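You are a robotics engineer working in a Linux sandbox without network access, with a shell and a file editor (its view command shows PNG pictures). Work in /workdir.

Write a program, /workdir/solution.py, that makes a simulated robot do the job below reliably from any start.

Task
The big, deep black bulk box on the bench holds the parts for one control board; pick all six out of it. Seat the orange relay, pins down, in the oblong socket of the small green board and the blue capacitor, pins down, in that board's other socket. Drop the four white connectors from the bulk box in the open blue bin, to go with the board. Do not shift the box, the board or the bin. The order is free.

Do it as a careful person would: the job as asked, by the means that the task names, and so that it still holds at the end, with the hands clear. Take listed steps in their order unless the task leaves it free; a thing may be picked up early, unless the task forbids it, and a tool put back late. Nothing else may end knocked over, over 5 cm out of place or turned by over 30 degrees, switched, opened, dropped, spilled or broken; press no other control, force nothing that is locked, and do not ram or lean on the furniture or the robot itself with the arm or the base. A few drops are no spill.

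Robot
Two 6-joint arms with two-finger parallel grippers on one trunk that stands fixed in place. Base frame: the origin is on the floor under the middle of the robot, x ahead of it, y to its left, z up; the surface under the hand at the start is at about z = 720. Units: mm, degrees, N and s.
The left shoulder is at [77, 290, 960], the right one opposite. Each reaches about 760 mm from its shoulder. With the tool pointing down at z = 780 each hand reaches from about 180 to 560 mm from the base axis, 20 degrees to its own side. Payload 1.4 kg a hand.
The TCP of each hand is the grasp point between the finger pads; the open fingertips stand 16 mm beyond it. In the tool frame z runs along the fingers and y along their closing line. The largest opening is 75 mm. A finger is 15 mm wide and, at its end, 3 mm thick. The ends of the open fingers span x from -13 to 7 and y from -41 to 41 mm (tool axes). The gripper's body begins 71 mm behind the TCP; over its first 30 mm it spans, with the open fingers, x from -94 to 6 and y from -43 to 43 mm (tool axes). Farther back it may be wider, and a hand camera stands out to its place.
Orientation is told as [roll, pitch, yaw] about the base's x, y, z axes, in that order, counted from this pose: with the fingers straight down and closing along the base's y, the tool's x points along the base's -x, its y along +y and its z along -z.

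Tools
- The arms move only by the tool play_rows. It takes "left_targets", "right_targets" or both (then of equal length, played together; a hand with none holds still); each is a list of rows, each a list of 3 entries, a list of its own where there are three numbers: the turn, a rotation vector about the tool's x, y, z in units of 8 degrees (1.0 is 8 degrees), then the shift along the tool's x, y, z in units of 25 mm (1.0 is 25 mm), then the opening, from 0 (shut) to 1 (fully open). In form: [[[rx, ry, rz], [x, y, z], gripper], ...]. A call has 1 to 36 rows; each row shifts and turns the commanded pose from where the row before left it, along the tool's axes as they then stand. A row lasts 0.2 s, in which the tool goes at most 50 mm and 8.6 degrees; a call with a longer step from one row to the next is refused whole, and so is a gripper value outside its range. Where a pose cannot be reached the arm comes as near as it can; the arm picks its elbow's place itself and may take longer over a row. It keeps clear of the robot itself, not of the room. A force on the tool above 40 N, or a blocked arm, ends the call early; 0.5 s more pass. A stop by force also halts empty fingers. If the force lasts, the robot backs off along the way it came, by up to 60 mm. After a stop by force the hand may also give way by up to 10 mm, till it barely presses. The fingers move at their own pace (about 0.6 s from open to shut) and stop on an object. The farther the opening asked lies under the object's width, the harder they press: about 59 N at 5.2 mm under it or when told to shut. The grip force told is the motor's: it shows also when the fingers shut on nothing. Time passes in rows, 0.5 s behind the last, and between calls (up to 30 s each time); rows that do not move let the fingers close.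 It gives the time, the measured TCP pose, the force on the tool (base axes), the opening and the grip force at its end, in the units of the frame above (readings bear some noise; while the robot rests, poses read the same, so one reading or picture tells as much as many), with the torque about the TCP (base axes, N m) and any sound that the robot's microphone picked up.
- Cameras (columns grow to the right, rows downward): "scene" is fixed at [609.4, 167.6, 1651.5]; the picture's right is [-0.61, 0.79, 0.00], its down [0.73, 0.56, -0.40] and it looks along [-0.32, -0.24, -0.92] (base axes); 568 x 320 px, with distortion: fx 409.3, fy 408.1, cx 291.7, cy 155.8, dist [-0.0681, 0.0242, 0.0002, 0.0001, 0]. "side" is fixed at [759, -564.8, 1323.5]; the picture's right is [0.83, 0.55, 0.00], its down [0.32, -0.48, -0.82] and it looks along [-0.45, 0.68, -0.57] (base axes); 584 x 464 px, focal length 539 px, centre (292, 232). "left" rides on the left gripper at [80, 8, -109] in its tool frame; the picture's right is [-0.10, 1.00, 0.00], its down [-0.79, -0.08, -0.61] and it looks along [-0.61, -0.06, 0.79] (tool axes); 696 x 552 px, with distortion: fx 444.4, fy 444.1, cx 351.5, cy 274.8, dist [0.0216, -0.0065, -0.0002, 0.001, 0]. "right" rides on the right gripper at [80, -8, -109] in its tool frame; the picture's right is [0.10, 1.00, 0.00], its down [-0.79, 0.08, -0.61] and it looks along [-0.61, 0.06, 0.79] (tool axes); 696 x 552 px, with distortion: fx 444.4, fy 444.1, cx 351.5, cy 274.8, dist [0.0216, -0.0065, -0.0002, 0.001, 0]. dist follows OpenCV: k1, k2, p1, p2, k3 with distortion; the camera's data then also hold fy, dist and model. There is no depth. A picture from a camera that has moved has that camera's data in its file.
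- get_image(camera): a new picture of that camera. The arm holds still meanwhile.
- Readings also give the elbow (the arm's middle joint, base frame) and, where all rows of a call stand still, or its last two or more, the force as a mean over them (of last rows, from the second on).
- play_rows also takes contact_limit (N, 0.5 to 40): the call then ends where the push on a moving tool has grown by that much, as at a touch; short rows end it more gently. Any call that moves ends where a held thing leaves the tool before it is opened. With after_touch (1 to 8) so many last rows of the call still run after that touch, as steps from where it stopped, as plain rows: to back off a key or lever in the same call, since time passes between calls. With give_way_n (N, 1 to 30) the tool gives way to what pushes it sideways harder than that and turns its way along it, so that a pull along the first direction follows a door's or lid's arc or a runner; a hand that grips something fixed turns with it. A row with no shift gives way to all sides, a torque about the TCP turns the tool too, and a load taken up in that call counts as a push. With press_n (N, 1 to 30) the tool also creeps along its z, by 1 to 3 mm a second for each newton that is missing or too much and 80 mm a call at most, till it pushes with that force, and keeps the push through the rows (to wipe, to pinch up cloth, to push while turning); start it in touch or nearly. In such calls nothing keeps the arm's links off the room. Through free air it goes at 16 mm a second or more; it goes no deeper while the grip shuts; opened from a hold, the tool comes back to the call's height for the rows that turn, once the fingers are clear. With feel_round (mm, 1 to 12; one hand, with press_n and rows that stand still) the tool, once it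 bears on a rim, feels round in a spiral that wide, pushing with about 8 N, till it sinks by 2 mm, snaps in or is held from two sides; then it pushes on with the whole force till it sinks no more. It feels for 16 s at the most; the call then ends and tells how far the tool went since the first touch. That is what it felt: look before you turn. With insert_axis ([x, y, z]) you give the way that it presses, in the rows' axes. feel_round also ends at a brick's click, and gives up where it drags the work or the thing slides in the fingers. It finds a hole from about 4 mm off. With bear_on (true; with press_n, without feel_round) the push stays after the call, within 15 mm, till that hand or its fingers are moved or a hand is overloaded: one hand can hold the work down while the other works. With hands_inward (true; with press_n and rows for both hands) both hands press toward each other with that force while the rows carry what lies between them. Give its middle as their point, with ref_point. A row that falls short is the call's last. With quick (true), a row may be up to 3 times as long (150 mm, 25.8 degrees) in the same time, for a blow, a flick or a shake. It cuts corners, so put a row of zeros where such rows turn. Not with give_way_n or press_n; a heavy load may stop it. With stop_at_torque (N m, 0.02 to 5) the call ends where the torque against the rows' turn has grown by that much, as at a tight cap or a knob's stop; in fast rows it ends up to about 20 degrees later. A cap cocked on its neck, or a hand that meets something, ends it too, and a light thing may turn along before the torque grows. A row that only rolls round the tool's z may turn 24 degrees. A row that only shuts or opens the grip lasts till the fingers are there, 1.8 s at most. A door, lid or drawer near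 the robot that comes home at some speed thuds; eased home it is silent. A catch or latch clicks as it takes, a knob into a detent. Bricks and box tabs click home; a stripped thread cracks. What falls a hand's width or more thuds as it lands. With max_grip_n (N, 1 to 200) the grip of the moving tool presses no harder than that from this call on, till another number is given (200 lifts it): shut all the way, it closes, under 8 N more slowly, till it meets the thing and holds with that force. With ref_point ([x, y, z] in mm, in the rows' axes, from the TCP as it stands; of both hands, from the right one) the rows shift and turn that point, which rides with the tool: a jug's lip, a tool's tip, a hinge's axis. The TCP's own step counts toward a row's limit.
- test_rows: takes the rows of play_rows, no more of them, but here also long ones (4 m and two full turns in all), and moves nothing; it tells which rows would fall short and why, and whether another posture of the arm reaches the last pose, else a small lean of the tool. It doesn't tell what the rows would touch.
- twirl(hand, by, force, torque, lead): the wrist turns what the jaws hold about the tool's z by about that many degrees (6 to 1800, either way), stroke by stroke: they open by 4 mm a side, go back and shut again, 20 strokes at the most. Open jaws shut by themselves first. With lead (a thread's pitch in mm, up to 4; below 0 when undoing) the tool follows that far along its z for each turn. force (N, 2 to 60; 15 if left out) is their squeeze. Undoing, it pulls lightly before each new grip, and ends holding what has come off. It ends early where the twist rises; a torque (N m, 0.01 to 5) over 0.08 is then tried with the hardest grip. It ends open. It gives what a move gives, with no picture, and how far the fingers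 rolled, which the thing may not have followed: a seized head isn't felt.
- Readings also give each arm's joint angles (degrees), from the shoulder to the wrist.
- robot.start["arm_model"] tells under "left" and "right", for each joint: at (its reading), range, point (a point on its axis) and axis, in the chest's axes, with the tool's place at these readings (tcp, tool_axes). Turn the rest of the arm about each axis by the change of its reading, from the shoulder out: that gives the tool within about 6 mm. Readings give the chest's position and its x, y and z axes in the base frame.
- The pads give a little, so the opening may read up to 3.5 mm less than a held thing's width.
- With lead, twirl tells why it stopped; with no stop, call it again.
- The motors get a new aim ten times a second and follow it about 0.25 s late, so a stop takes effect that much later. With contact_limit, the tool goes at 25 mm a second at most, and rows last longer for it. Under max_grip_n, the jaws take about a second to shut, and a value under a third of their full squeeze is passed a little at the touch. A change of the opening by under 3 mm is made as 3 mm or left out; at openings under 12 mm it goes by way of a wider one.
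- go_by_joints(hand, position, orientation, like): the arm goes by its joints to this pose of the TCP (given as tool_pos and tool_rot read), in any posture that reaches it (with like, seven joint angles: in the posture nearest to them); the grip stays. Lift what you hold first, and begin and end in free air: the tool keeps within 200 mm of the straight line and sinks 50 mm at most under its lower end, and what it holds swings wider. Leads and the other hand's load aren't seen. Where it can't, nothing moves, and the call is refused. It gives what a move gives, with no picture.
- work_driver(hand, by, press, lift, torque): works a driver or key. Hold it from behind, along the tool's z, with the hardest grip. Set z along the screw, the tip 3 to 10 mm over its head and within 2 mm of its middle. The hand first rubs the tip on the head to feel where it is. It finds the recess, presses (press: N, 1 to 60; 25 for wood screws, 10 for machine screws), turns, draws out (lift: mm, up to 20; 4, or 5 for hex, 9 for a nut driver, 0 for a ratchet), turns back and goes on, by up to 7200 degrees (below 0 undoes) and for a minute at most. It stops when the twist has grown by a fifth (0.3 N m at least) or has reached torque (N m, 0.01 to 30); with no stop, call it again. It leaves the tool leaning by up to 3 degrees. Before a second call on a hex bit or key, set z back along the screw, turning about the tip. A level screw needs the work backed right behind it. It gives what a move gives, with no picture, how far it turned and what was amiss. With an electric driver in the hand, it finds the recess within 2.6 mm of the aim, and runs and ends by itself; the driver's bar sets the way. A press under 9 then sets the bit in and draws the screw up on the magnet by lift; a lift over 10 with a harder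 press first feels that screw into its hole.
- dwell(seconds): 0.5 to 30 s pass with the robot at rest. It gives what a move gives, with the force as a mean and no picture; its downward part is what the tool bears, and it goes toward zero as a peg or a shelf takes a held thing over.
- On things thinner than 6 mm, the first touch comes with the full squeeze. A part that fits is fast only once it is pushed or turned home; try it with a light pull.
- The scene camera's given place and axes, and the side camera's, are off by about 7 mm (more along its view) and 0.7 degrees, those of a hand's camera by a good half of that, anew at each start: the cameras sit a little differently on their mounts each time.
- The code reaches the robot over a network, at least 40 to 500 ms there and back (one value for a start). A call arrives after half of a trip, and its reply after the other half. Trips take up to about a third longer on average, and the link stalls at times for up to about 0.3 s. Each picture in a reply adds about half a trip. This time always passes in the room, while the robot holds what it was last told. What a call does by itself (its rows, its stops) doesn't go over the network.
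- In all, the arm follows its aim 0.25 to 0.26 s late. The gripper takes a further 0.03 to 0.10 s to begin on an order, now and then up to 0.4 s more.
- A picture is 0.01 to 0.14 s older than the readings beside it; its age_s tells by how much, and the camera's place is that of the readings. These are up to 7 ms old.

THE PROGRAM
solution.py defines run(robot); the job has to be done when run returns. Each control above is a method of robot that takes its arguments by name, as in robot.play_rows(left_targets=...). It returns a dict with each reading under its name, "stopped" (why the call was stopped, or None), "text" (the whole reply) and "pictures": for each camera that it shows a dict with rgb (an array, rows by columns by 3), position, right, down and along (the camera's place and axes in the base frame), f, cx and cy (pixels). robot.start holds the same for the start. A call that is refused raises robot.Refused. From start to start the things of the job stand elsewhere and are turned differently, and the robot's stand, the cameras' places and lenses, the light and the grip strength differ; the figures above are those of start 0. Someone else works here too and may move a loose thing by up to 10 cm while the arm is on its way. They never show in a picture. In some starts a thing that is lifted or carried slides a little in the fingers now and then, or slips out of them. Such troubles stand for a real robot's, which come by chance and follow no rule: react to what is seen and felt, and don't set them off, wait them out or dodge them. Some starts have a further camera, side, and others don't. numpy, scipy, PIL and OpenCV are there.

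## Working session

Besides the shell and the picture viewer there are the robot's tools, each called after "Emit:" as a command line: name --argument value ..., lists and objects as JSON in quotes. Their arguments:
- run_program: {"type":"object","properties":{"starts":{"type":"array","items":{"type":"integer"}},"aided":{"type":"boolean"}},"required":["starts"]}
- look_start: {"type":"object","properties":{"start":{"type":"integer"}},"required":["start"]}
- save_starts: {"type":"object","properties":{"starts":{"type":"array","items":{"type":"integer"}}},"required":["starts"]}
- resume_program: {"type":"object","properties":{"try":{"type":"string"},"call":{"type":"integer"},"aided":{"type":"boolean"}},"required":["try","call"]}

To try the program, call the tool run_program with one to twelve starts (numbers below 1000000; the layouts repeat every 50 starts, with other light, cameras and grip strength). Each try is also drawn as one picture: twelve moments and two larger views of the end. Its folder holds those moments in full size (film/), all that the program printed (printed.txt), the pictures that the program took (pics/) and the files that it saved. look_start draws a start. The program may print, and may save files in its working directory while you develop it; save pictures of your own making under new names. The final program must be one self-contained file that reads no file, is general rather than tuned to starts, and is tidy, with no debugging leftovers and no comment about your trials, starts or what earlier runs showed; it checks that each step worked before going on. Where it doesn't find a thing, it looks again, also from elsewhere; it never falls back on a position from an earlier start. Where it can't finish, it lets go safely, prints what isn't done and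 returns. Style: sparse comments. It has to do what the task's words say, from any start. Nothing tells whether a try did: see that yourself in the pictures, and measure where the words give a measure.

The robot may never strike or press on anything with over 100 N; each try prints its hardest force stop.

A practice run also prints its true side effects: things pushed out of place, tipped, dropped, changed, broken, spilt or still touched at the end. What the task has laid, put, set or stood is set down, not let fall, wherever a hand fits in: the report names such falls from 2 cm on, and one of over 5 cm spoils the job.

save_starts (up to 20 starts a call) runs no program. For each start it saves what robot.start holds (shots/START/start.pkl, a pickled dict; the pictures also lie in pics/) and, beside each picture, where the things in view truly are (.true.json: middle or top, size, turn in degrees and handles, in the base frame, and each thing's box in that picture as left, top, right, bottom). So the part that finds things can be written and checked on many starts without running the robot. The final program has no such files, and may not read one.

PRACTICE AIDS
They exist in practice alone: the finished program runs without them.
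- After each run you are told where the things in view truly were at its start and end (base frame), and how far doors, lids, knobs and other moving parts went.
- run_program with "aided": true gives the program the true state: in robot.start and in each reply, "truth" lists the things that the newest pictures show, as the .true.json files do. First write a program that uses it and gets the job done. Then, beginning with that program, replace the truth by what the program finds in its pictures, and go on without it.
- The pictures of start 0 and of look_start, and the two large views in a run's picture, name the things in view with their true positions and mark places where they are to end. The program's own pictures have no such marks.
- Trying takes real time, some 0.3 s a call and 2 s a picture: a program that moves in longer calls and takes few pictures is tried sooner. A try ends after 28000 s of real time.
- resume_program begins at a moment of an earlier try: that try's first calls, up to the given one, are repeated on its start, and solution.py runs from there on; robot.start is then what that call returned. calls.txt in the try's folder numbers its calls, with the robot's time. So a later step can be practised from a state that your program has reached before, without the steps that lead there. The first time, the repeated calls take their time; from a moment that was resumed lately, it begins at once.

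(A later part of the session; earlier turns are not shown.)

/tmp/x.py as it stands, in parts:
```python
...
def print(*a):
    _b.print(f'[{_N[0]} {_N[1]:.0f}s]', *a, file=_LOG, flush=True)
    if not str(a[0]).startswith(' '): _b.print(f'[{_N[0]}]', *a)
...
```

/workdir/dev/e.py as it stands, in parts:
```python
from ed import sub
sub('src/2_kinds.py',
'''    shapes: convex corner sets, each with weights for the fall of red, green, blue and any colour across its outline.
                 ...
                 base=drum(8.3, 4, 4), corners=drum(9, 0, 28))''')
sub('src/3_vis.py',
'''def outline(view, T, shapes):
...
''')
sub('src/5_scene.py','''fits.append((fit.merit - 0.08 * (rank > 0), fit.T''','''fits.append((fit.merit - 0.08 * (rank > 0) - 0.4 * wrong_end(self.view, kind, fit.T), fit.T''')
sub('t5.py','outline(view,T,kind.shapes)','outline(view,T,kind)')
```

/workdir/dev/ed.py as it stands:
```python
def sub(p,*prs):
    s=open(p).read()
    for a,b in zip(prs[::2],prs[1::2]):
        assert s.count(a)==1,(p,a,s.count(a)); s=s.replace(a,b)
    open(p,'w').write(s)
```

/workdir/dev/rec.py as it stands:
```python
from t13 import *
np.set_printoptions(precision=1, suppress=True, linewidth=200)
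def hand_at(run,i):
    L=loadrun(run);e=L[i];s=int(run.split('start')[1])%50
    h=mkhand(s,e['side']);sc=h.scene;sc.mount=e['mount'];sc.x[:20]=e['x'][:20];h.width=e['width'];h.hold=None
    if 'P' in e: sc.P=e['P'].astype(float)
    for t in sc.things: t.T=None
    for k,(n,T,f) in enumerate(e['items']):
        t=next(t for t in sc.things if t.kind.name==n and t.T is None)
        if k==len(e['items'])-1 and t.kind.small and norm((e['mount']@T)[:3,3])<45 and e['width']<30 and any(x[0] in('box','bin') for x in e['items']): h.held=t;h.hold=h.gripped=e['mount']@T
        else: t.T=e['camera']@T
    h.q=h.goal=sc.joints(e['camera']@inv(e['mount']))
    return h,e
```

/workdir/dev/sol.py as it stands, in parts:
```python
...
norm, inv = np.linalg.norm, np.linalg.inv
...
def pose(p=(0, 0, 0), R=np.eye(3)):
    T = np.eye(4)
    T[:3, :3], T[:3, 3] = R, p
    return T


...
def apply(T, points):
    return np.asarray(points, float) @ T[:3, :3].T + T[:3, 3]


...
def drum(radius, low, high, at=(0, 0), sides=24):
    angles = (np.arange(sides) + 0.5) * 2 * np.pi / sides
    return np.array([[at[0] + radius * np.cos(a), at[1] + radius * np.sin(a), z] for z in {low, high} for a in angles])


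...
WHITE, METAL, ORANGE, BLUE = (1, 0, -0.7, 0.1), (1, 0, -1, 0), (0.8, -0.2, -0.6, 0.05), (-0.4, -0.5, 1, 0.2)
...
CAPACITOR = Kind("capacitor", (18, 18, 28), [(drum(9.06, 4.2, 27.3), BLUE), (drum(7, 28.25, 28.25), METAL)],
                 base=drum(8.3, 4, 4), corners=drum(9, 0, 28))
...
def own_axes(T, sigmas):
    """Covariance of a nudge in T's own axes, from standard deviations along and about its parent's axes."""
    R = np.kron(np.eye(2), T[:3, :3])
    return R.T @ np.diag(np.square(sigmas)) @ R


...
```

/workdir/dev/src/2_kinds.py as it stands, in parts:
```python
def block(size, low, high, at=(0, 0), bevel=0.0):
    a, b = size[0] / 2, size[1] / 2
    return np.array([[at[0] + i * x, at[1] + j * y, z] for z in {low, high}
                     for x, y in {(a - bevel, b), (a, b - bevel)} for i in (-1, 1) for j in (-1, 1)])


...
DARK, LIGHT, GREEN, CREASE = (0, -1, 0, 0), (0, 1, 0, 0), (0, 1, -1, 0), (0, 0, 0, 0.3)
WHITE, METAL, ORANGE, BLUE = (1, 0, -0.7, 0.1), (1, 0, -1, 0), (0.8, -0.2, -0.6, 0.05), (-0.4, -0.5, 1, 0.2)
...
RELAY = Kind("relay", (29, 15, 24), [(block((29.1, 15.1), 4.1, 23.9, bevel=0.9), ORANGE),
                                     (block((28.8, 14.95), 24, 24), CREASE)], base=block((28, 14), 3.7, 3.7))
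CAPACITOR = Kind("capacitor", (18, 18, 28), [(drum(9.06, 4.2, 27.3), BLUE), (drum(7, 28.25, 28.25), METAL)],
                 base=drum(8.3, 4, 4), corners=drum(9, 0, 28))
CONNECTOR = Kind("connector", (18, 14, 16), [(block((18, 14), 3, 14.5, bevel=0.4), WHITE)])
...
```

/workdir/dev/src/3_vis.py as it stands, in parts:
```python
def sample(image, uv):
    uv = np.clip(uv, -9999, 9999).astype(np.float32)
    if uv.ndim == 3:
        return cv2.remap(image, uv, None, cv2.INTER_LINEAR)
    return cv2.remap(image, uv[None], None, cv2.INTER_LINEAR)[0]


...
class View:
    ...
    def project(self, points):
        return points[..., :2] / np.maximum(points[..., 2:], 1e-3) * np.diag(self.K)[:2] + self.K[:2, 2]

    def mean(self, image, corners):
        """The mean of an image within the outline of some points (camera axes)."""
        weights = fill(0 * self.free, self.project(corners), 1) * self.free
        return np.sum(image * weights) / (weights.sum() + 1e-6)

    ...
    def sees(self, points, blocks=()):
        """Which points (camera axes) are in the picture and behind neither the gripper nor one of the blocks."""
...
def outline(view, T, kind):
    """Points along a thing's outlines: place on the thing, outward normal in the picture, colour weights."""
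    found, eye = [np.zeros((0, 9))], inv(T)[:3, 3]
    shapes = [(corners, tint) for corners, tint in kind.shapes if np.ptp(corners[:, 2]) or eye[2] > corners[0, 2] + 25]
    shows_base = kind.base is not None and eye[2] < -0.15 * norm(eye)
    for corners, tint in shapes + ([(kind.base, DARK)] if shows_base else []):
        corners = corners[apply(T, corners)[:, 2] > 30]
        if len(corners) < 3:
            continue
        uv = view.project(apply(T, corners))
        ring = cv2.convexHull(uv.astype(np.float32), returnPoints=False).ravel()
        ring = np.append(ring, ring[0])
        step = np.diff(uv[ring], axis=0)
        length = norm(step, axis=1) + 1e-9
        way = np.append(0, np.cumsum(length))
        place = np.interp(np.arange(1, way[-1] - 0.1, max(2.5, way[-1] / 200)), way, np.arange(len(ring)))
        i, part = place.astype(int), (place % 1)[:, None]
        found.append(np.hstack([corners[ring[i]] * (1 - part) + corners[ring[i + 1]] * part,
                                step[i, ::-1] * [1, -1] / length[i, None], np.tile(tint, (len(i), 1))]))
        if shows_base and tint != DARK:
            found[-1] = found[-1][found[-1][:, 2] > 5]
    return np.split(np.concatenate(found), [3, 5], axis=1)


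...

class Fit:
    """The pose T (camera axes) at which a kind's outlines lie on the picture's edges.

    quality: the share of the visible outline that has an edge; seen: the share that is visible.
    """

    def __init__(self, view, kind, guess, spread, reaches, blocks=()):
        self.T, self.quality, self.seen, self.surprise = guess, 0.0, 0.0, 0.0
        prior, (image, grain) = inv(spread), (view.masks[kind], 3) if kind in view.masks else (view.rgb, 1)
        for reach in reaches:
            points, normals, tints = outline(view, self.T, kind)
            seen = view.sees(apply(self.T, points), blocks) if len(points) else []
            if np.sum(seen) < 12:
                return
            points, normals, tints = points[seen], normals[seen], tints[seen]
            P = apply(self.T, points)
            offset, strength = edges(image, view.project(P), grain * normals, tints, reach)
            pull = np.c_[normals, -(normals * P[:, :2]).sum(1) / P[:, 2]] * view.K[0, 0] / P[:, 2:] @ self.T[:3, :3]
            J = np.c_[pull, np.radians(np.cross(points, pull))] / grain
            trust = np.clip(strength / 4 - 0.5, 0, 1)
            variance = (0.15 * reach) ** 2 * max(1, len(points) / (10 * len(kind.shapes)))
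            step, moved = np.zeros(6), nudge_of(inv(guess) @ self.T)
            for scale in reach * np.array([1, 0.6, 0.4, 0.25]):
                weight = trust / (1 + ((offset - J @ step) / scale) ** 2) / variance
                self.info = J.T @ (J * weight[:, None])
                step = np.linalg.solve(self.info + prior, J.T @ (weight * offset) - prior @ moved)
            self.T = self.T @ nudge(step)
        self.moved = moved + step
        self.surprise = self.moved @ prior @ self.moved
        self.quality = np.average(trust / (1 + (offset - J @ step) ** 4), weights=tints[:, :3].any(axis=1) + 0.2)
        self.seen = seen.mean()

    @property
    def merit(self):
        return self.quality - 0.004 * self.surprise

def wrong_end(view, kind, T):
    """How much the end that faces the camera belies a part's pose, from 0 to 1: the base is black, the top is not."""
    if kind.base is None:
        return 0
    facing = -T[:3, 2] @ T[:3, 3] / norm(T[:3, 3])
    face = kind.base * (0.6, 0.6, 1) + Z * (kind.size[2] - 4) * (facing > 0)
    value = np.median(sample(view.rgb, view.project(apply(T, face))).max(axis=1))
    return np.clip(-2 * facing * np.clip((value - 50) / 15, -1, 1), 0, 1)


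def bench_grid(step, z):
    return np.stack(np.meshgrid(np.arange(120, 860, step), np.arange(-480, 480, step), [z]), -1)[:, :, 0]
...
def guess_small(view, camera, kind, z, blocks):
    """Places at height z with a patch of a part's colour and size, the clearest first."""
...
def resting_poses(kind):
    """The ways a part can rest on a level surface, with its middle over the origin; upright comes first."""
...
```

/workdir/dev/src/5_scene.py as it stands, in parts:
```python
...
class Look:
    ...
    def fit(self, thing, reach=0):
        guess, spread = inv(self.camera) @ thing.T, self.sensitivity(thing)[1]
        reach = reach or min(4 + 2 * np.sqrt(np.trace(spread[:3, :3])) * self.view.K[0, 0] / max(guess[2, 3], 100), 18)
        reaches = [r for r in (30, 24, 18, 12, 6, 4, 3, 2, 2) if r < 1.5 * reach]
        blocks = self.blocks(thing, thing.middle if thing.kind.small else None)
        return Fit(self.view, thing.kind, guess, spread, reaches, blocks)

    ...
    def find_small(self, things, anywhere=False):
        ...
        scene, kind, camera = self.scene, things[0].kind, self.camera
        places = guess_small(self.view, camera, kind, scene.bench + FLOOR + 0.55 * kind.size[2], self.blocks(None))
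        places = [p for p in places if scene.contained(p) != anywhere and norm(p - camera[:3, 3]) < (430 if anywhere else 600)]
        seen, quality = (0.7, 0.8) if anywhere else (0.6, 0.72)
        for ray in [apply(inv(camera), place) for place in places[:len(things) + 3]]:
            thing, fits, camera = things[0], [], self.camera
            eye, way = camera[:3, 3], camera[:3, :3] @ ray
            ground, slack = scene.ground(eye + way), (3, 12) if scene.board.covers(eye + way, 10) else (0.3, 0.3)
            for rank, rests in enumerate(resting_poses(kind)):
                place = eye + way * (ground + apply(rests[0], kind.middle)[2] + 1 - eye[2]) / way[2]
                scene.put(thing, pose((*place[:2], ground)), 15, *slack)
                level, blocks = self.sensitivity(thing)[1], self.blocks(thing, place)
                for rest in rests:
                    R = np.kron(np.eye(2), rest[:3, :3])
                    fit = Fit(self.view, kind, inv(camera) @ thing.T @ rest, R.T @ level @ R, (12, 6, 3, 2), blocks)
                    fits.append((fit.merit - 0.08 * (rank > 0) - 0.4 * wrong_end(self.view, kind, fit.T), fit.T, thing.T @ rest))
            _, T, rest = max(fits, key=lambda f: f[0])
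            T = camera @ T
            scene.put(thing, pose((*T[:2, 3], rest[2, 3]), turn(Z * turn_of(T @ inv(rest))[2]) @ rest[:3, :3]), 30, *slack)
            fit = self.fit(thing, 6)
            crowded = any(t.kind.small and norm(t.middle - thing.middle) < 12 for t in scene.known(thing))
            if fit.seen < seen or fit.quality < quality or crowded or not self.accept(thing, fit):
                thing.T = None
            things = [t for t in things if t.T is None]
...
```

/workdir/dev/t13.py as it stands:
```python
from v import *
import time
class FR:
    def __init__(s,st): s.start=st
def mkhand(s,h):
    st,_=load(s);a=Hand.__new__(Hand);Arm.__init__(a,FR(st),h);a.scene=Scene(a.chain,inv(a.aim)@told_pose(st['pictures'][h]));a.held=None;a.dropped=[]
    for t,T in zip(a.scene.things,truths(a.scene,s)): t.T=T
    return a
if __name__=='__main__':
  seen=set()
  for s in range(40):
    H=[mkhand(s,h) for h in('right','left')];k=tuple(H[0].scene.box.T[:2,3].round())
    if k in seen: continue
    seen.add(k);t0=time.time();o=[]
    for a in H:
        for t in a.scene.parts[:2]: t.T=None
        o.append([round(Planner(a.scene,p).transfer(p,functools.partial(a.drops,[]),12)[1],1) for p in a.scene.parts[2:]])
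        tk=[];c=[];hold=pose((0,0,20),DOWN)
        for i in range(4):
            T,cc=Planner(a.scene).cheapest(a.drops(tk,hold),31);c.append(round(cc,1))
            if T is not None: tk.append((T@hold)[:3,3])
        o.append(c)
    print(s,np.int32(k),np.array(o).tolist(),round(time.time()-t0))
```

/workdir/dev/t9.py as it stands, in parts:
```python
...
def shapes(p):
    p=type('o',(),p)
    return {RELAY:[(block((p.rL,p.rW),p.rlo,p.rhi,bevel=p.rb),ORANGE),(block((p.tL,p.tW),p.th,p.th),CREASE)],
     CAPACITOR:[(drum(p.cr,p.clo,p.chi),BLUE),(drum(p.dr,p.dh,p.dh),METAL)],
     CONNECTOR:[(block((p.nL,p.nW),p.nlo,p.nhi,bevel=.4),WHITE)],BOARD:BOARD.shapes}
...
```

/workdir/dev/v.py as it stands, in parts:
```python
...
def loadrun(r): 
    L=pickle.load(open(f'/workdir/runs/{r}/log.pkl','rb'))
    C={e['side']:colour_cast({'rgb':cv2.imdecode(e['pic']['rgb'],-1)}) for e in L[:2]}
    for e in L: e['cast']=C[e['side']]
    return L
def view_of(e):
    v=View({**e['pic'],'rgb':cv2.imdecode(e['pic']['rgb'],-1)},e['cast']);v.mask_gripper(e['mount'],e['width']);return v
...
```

View /tmp/a.png

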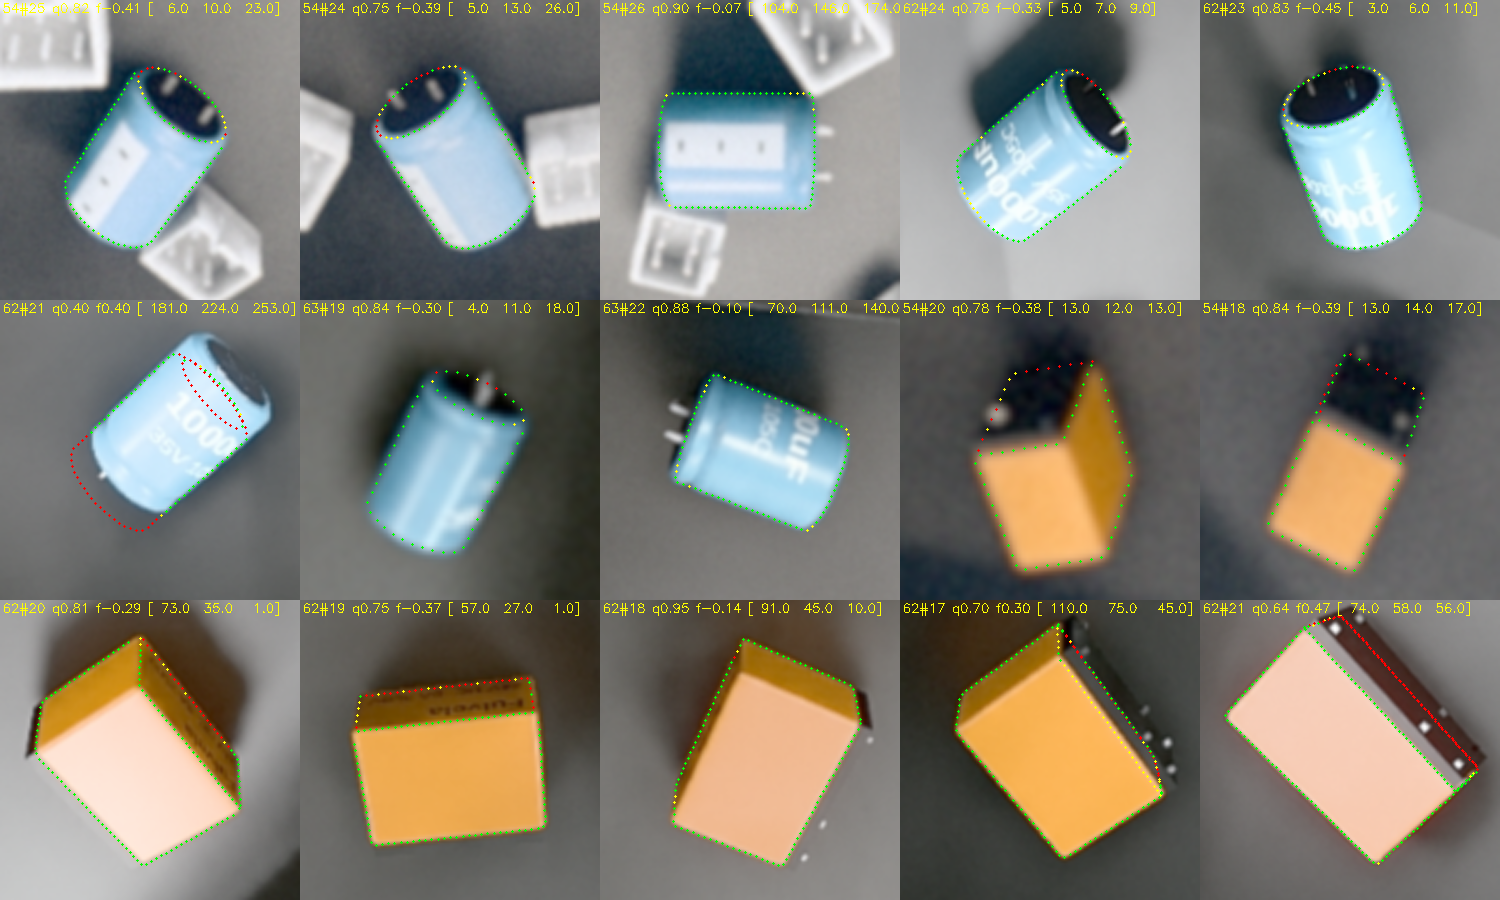

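```bash
cd /workdir/dev; cat ed.py; python3 - <<'E'
from ed import sub
sub('src/3_vis.py','''    for corners, tint in shapes + ([(kind.base, DARK)] if shows_base else []):
        corners = corners[apply(T, corners)[:, 2] > 30]
''','''    for shape, tint in shapes + ([(kind.base, np.negative(shapes[0][1]))] if shows_base else []):
        corners = shape[apply(T, shape)[:, 2] > 30]
''','''        found.append(np.hstack([corners[ring[i]] * (1 - part) + corners[ring[i + 1]] * part,
                                step[i, ::-1] * [1, -1] / length[i, None], np.tile(tint, (len(i), 1))]))
        if shows_base and tint != DARK:
            found[-1] = found[-1][found[-1][:, 2] > 5]
''','''        points = corners[ring[i]] * (1 - part) + corners[ring[i + 1]] * part
        normals, shown = step[i, ::-1] * [1, -1] / length[i, None], slice(None)
        if shows_base:  # the black base stands out against the part's colour only
            upward = view.project(apply(T, Z)) - view.project(T[:3, 3])
            shown = normals @ upward > 0 if shape is kind.base else points[:, 2] > 5
        found.append(np.hstack([points, normals, np.tile(tint, (len(i), 1))])[shown])
''','''def wrong_end(view, kind, T):
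    """How much the end that faces the camera belies a part's pose, from 0 to 1: the base is black, the top is not."""
    if kind.base is None:
        return 0
    facing = -T[:3, 2] @ T[:3, 3] / norm(T[:3, 3])
    face = kind.base * (0.6, 0.6, 1) + Z * (kind.size[2] - 4) * (facing > 0)
    value = np.median(sample(view.rgb, view.project(apply(T, face))).max(axis=1))
    return np.clip(-2 * facing * np.clip((value - 50) / 15, -1, 1), 0, 1)


''','','''class Fit:
''','''def wrong_end(view, kind, T, blocks):
    """How much the end that faces the camera belies a part's pose, from 0 to 1: the base is black, the top is not."""
    middle = apply(T, kind.middle)
    facing = -T[:3, 2] @ middle / norm(middle)
    face = apply(T, kind.base * (0.6, 0.6, 0) + Z * (kind.size[2] if facing > 0 else 3))
    face = face[view.sees(face, blocks)]
    if len(face) < 3:
        return 0
    colour = np.median(sample(view.rgb, view.project(face)) @ ((0, 2.3, -2.3) if kind is RELAY else (0, 1, 0)))
    return np.clip(4 * abs(facing) - 0.6, 0, 1) * np.clip(np.sign(facing) * (28 - colour) / 12, 0, 1)


class Fit:
''','''        self.seen = seen.mean()
''','''        self.seen = seen.mean()
        if kind.base is not None:
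            self.quality -= 0.5 * wrong_end(view, kind, self.T, blocks)
''')
sub('src/4_chain.py','''''','''''') if 0 else 0
sub('src/5_scene.py','''fit.merit - 0.08 * (rank > 0) - 0.4 * wrong_end(self.view, kind, fit.T), fit.T''','''fit.merit - 0.08 * (rank > 0), fit.T''')
sub('src/2_kinds.py','base=block((28, 14), 3.7, 3.7)','base=block((29, 15), 4.1, 4.1)')
E
bash build.sh dbg.py;  OMP_NUM_THREADS=1 python3 crop.py
```

```text
def sub(p,*prs):
    s=open(p).read()
    for a,b in zip(prs[::2],prs[1::2]):
        assert s.count(a)==1,(p,a,s.count(a)); s=s.replace(a,b)
    open(p,'w').write(s)
```

View /tmp/a.png

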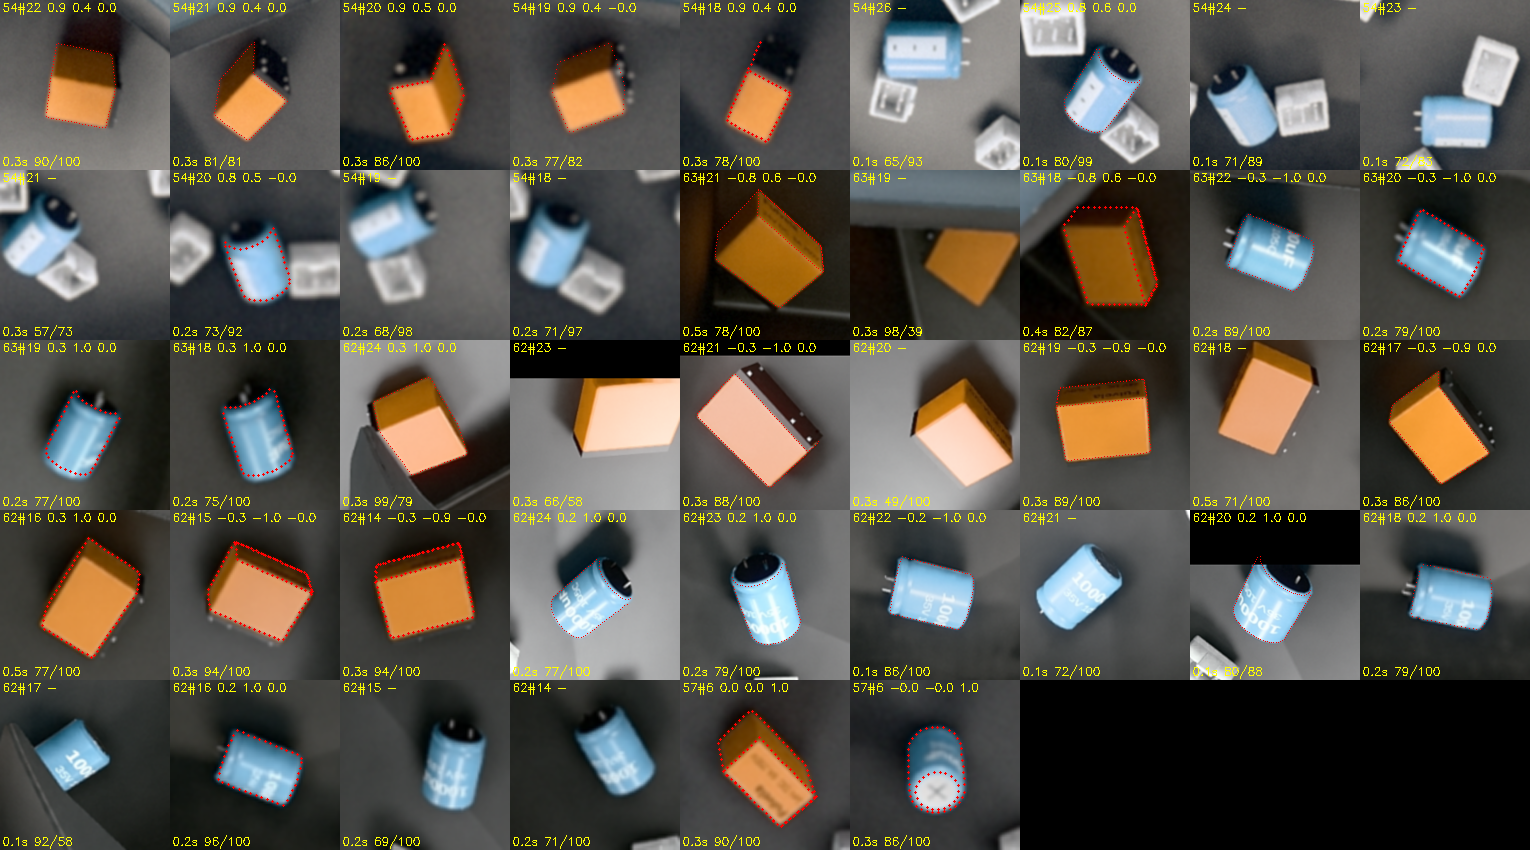

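```bash
cd /workdir/dev; cat > crop3.py <<'E'
from rec import *
TR={'018_start54':[((332,-36,738),(.9,.4),2),((366,80,733),(.8,.6),1)],'018_start63':[((462,-54,731),(-.8,.6),1),((309,0,733),(.3,1),1)],'018_start62':[((324,55,731),(-.3,-1),1),((408,62,733),(.2,1),1)]}
for r,j,ii in (('018_start54',1,(26,25,24,23,20,19,18)),('018_start62',1,(24,23,22,21,18,16,15,14)),('018_start63',1,(18,19,20,22)),('018_start54',0,(22,20,18)),('018_start62',0,(24,20,19,18,17,16,21))):
  L=loadrun(r);k=(RELAY,CAPACITOR)[j];p,d,rank=TR[r][j]
  for i in ii:
    e=L[i];v=view_of(e);cam=e['camera']
    pl=guess_small(v,cam,k,p[2],[]);pl=min(pl,key=lambda q:norm(q-p));o=[]
    for sz,st in ((.3,.3),(3,.3),(.3,4),(6,4)):
      best=None
      for rest in list(resting_poses(k))[rank]:
        if rest[:2,2]@d<.7: continue
        T=pose((*pl[:2],e['x'][19]+4))@rest
        f=Fit(v,k,inv(cam)@T,own_axes(T,[15,15,sz,st,st,10]),(24,12,6,3,2,2))
        if best is None or f.merit>best.merit:best=f
      T=cam@best.T;o.append(f"q{best.quality:.2f} z{apply(T,k.middle)[2]-e['x'][19]-4:.1f} t{np.degrees(np.arcsin(T[2,2])):.0f}")
    print(r[-2:],k.name[:3],i,f"d{best.T[2,3]:.0f}",' | '.join(o))
E
OMP_NUM_THREADS=1 python3 crop3.py
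```

```text
54 cap 26 d173 q0.74 z8.9 t0 | q0.74 z9.2 t0 | q0.87 z7.6 t-7 | q0.89 z8.7 t-7
54 cap 25 d164 q0.80 z8.9 t-0 | q0.80 z8.5 t0 | q0.80 z8.9 t-0 | q0.80 z8.3 t0
54 cap 24 d163 q0.69 z8.8 t-0 | q0.69 z8.1 t-0 | q0.70 z8.3 t-3 | q0.69 z7.9 t-2
54 cap 23 d183 q0.62 z8.8 t-0 | q0.65 z6.6 t0 | q0.76 z10.9 t9 | q0.81 z7.1 t11
54 cap 20 d364 q0.73 z9.0 t-0 | q0.73 z8.9 t-0 | q0.75 z8.8 t-1 | q0.75 z10.0 t-1
54 cap 19 d358 q0.23 z9.0 t-0 | q0.22 z12.6 t0 | q0.58 z11.3 t9 | q0.51 z17.4 t7
54 cap 18 d369 q0.72 z9.0 t-0 | q0.72 z9.2 t-0 | q0.72 z8.5 t-2 | q0.73 z10.2 t-3
62 cap 24 d163 q0.77 z9.4 t0 | q0.76 z10.5 t0 | q0.80 z9.6 t2 | q0.80 z9.7 t2
62 cap 23 d159 q0.79 z9.3 t0 | q0.79 z10.0 t0 | q0.82 z9.4 t1 | q0.82 z9.4 t1
62 cap 22 d167 q0.85 z9.3 t-0 | q0.87 z10.3 t-0 | q0.82 z8.6 t-3 | q0.84 z9.6 t-2
62 cap 21 d187 q0.72 z9.1 t-0 | q0.72 z9.8 t-0 | q0.76 z7.2 t-8 | q0.77 z9.1 t-9
62 cap 18 d230 q0.79 z9.1 t0 | q0.79 z9.2 t0 | q0.87 z9.5 t2 | q0.87 z9.9 t2
62 cap 16 d354 q0.96 z9.0 t0 | q0.96 z8.6 t0 | q0.97 z9.1 t0 | q0.97 z8.8 t0
62 cap 15 d316 q0.69 z9.1 t0 | q0.76 z14.1 t0 | q0.92 z11.1 t9 | q0.93 z12.4 t8
62 cap 14 d329 q0.70 z9.1 t0 | q0.75 z14.0 t0 | q0.88 z11.2 t9 | q0.90 z13.9 t8
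63 cap 18 d280 q0.75 z9.1 t0 | q0.78 z17.0 t0 | q0.85 z11.9 t12 | q0.89 z18.2 t7
63 cap 19 d305 q0.77 z9.2 t0 | q0.80 z17.1 t0 | q0.78 z9.2 t0 | q0.89 z18.3 t6
63 cap 20 d282 q0.78 z9.1 t-0 | q0.90 z16.3 t-0 | q0.90 z7.6 t-6 | q0.97 z13.9 t-4
63 cap 22 d173 q0.85 z9.2 t-0 | q0.85 z10.2 t-0 | q0.83 z9.0 t-1 | q0.83 z10.0 t-0
54 rel 22 d174 q0.88 z14.9 t1 | q0.91 z16.0 t1 | q0.90 z15.0 t2 | q0.98 z20.2 t-0
54 rel 20 d306 q0.85 z14.7 t0 | q0.89 z20.8 t0 | q0.85 z15.0 t2 | q0.94 z25.9 t0
54 rel 18 d290 q0.74 z14.7 t0 | q0.82 z21.4 t0 | q0.84 z15.9 t7 | q0.80 z18.8 t5
62 rel 24 d207 q0.99 z7.9 t0 | q1.00 z8.9 t-0 | q0.99 z7.7 t0 | q1.00 z10.6 t-1
62 rel 20 d178 q0.85 z7.8 t-0 | q0.91 z8.7 t-0 | q0.82 z7.6 t-2 | q0.93 z9.7 t-2
62 rel 19 d194 q0.89 z7.5 t-0 | q0.91 z7.8 t-0 | q0.80 z5.5 t-9 | q0.77 z4.7 t-9
62 rel 18 d185 q0.74 z7.6 t-0 | q0.72 z7.2 t-0 | q0.86 z6.8 t-4 | q0.88 z8.2 t-5
62 rel 17 d179 q0.83 z7.8 t0 | q0.90 z9.2 t0 | q0.88 z7.8 t2 | q0.93 z7.7 t5
62 rel 16 d302 q0.81 z7.6 t-0 | q0.81 z9.7 t-0 | q0.92 z6.4 t-5 | q0.90 z7.4 t-6
62 rel 21 d154 q0.85 z8.0 t1 | q0.84 z9.1 t1 | q0.93 z8.2 t4 | q0.95 z6.8 t5
```

```bash
cd /workdir/dev; cat > crop4.py <<'E'
from rec import *
TR={'018_start54':((366,80,733),(.8,.6),(26,25,24,23,20,18)),'018_start63':((309,0,733),(.3,1),(18,19,20,22)),'018_start62':((408,62,733),(.2,1),(24,23,22,21,18,16,15,14))}
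k=CAPACITOR;S=[];U=[];Hd=[]
for r,(p,d,ii) in TR.items():
  L=loadrun(r)
  for i in ii:
    e=L[i];v=view_of(e);cam=e['camera']
    pl=guess_small(v,cam,k,p[2],[]);pl=min(pl,key=lambda q:norm(q-p));best=None
    for rest in list(resting_poses(k))[1]:
        if rest[:2,2]@d<.7: continue
        T=pose((*pl[:2],e['x'][19]+4))@rest
        f=Fit(v,k,inv(cam)@T,own_axes(T,[15,15,.1,.1,.1,10]),(24,12,6,3,2,2))
        if best is None or f.merit>best.merit:best=f
    S.append((v,best.T,own_axes(cam@best.T,[5,5,.5,.3,.3,10])))
for s in (2,7,10,11,12,17):
  for e in loadrun(f'012_start{s}')[:110:2]:
    for n,T,f in e['items']:
      if n=='capacitor' and f and T[2,3]<230:
        held=e['width']<20 and norm((e['mount']@T)[:3,3])<45
        (Hd if held else U).append((view_of(e),T,own_axes(e['camera']@T,[1,1,.4,.3,.3,1])))
U=U[::2];print(len(U),len(Hd))
b0=k.shapes[0][0];ref=None
for nm,sh,base in [('now',b0,k.base),('base',b0,drum(8.3,3.3,3.3))]+[(f'round{r},{lo},{hi}',np.r_[b0,drum(r,lo,hi)],drum(8.2,lo,lo)) for r,lo,hi in ((8.2,3.4,28),(7.5,3.4,28),(7.5,3,28.2),(7.5,3.7,28.2))]:
    k.shapes[0]=(sh,BLUE);k.base=base
    F=[[Fit(v,k,T,sp,(4,3,2,2)) for v,T,sp in G] for G in (S,U,Hd)];ref=ref or F
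    print(nm,[round(np.mean([f.quality for f in G]),3) for G in F],min(f.quality for f in F[0]),[round(np.mean([norm(apply(f.T,k.middle)-apply(g.T,k.middle)) for f,g in zip(G,R)]),2) for G,R in zip(F,ref)])
E
OMP_NUM_THREADS=1 python3 crop4.py
```

```text
17 23
now [np.float64(0.764), np.float64(0.973), np.float64(0.965)] 0.632940236578586 [np.float64(0.0), np.float64(0.0), np.float64(0.0)]
base [np.float64(0.783), np.float64(0.973), np.float64(0.965)] 0.632940236578586 [np.float64(0.3), np.float64(0.0), np.float64(0.0)]
round8.2,3.4,28 [np.float64(0.827), np.float64(0.973), np.float64(0.963)] 0.7053349377855652 [np.float64(0.57), np.float64(0.0), np.float64(0.01)]
round7.5,3.4,28 [np.float64(0.811), np.float64(0.973), np.float64(0.965)] 0.7108426450756938 [np.float64(0.53), np.float64(0.0), np.float64(0.0)]
round7.5,3,28.2 [np.float64(0.825), np.float64(0.973), np.float64(0.965)] 0.7012918208381472 [np.float64(0.7), np.float64(0.0), np.float64(0.0)]
round7.5,3.7,28.2 [np.float64(0.807), np.float64(0.973), np.float64(0.965)] 0.7096835385128839 [np.float64(0.4), np.float64(0.0), np.float64(0.0)]
```

```bash
cd /workdir/dev; python3 - <<'E'
from ed import sub
sub('src/2_kinds.py','''[(drum(9.06, 4.2, 27.3), BLUE), (drum(7, 28.25, 28.25), METAL)],
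                 base=drum(8.3, 4, 4), corners''','''[(np.r_[drum(9.06, 4.2, 27.3), drum(8.2, 3.4, 28)], BLUE),
                                             (drum(7, 28.25, 28.25), METAL)],
                 base=drum(8.2, 3.4, 3.4), corners''')
sub('src/5_scene.py','''R.T @ level @ R, (12, 6, 3, 2), blocks)''','''R.T @ level @ R, reaches, blocks)''','''            for rank, rests in enumerate''','''            reaches = (12, 6, 3, 2) if norm(ray) > 220 else (22, 12, 6, 3, 2)
            for rank, rests in enumerate''')
E
bash build.sh dbg.py;  OMP_NUM_THREADS=1 python3 crop.py; OMP_NUM_THREADS=1 timeout 550 python3 rp.py 012_start6:90 012_start8:70 012_start14:120 012_start10 012_start12 012_start7
```

```text
012_start6 25s 0r+boa[434,-126,723]t0 1l+rel[417,58,737]t0 1l+cap[476,58,739]t0 1l+box 2r+rel[405,52,735]t0 2r+cap[464,52,737]t0 2r+box 18r+rel[467,-137,739]t0 19r+bin END [[457, 148], [463, 108], [403, 148], [398, 108]]
012_start8 44s 0r+boa[417,-177,725]t0 13r+rel[379,99,736]t0 13r+cap[438,98,738]t0 13r+box 37r+rel[351,89,731]t0 52r+rel[407,-215,732]t5 57r+bin END [[440, 194], [444, 154], [385, 194], [380, 155]]
012_start14 53s 0r+boa[415,-231,724]t0 1l+rel[418,54,737]t0 1l+cap[476,51,739]t0 1l+box 4r+rel[411,50,736]t0 4r+cap[471,48,738]t0 4r+box 27r+rel[410,-273,735]t6 32r+bin 76r+cap[386,32,735]t0 105r+cap[400,-215,741]t6 116-rel 116-cap END [[479, 137], [483, 98], [424, 139], [677, -89]]
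012_start10 46s 0r+boa[384,-121,724]t0 1l+rel[373,54,736]t0 1l+cap[433,55,738]t0 1l+box 2r+rel[372,56,736]t0 2r+cap[431,57,738]t0 2r+box 16r+rel[424,-120,736]t0 29r+cap[365,-134,739]t1 30r+bin 75-rel 75-cap END [[622, -97], [604, -13], [558, -105], [622, -60]]
012_start12 43s 0r+boa[349,-160,723]t0 4r+rel[351,54,735]t0 4r+cap[411,55,737]t0 4r+box 18r+rel[309,-173,738]t1 32r+cap[356,-135,740]t1 33r+bin 79l+box END [[550, -109], [569, -33], [590, -38]]
012_start7 39s 2r+rel[312,69,736]t0 2r+cap[371,75,738]t0 2r+box 4r+boa[298,-105,724]t0 17r+rel[321,-141,739]t1 30r+cap[267,-112,740]t1 31r+bin END [[518, -89], [565, -30], [568, 0], [543, -15]]
```

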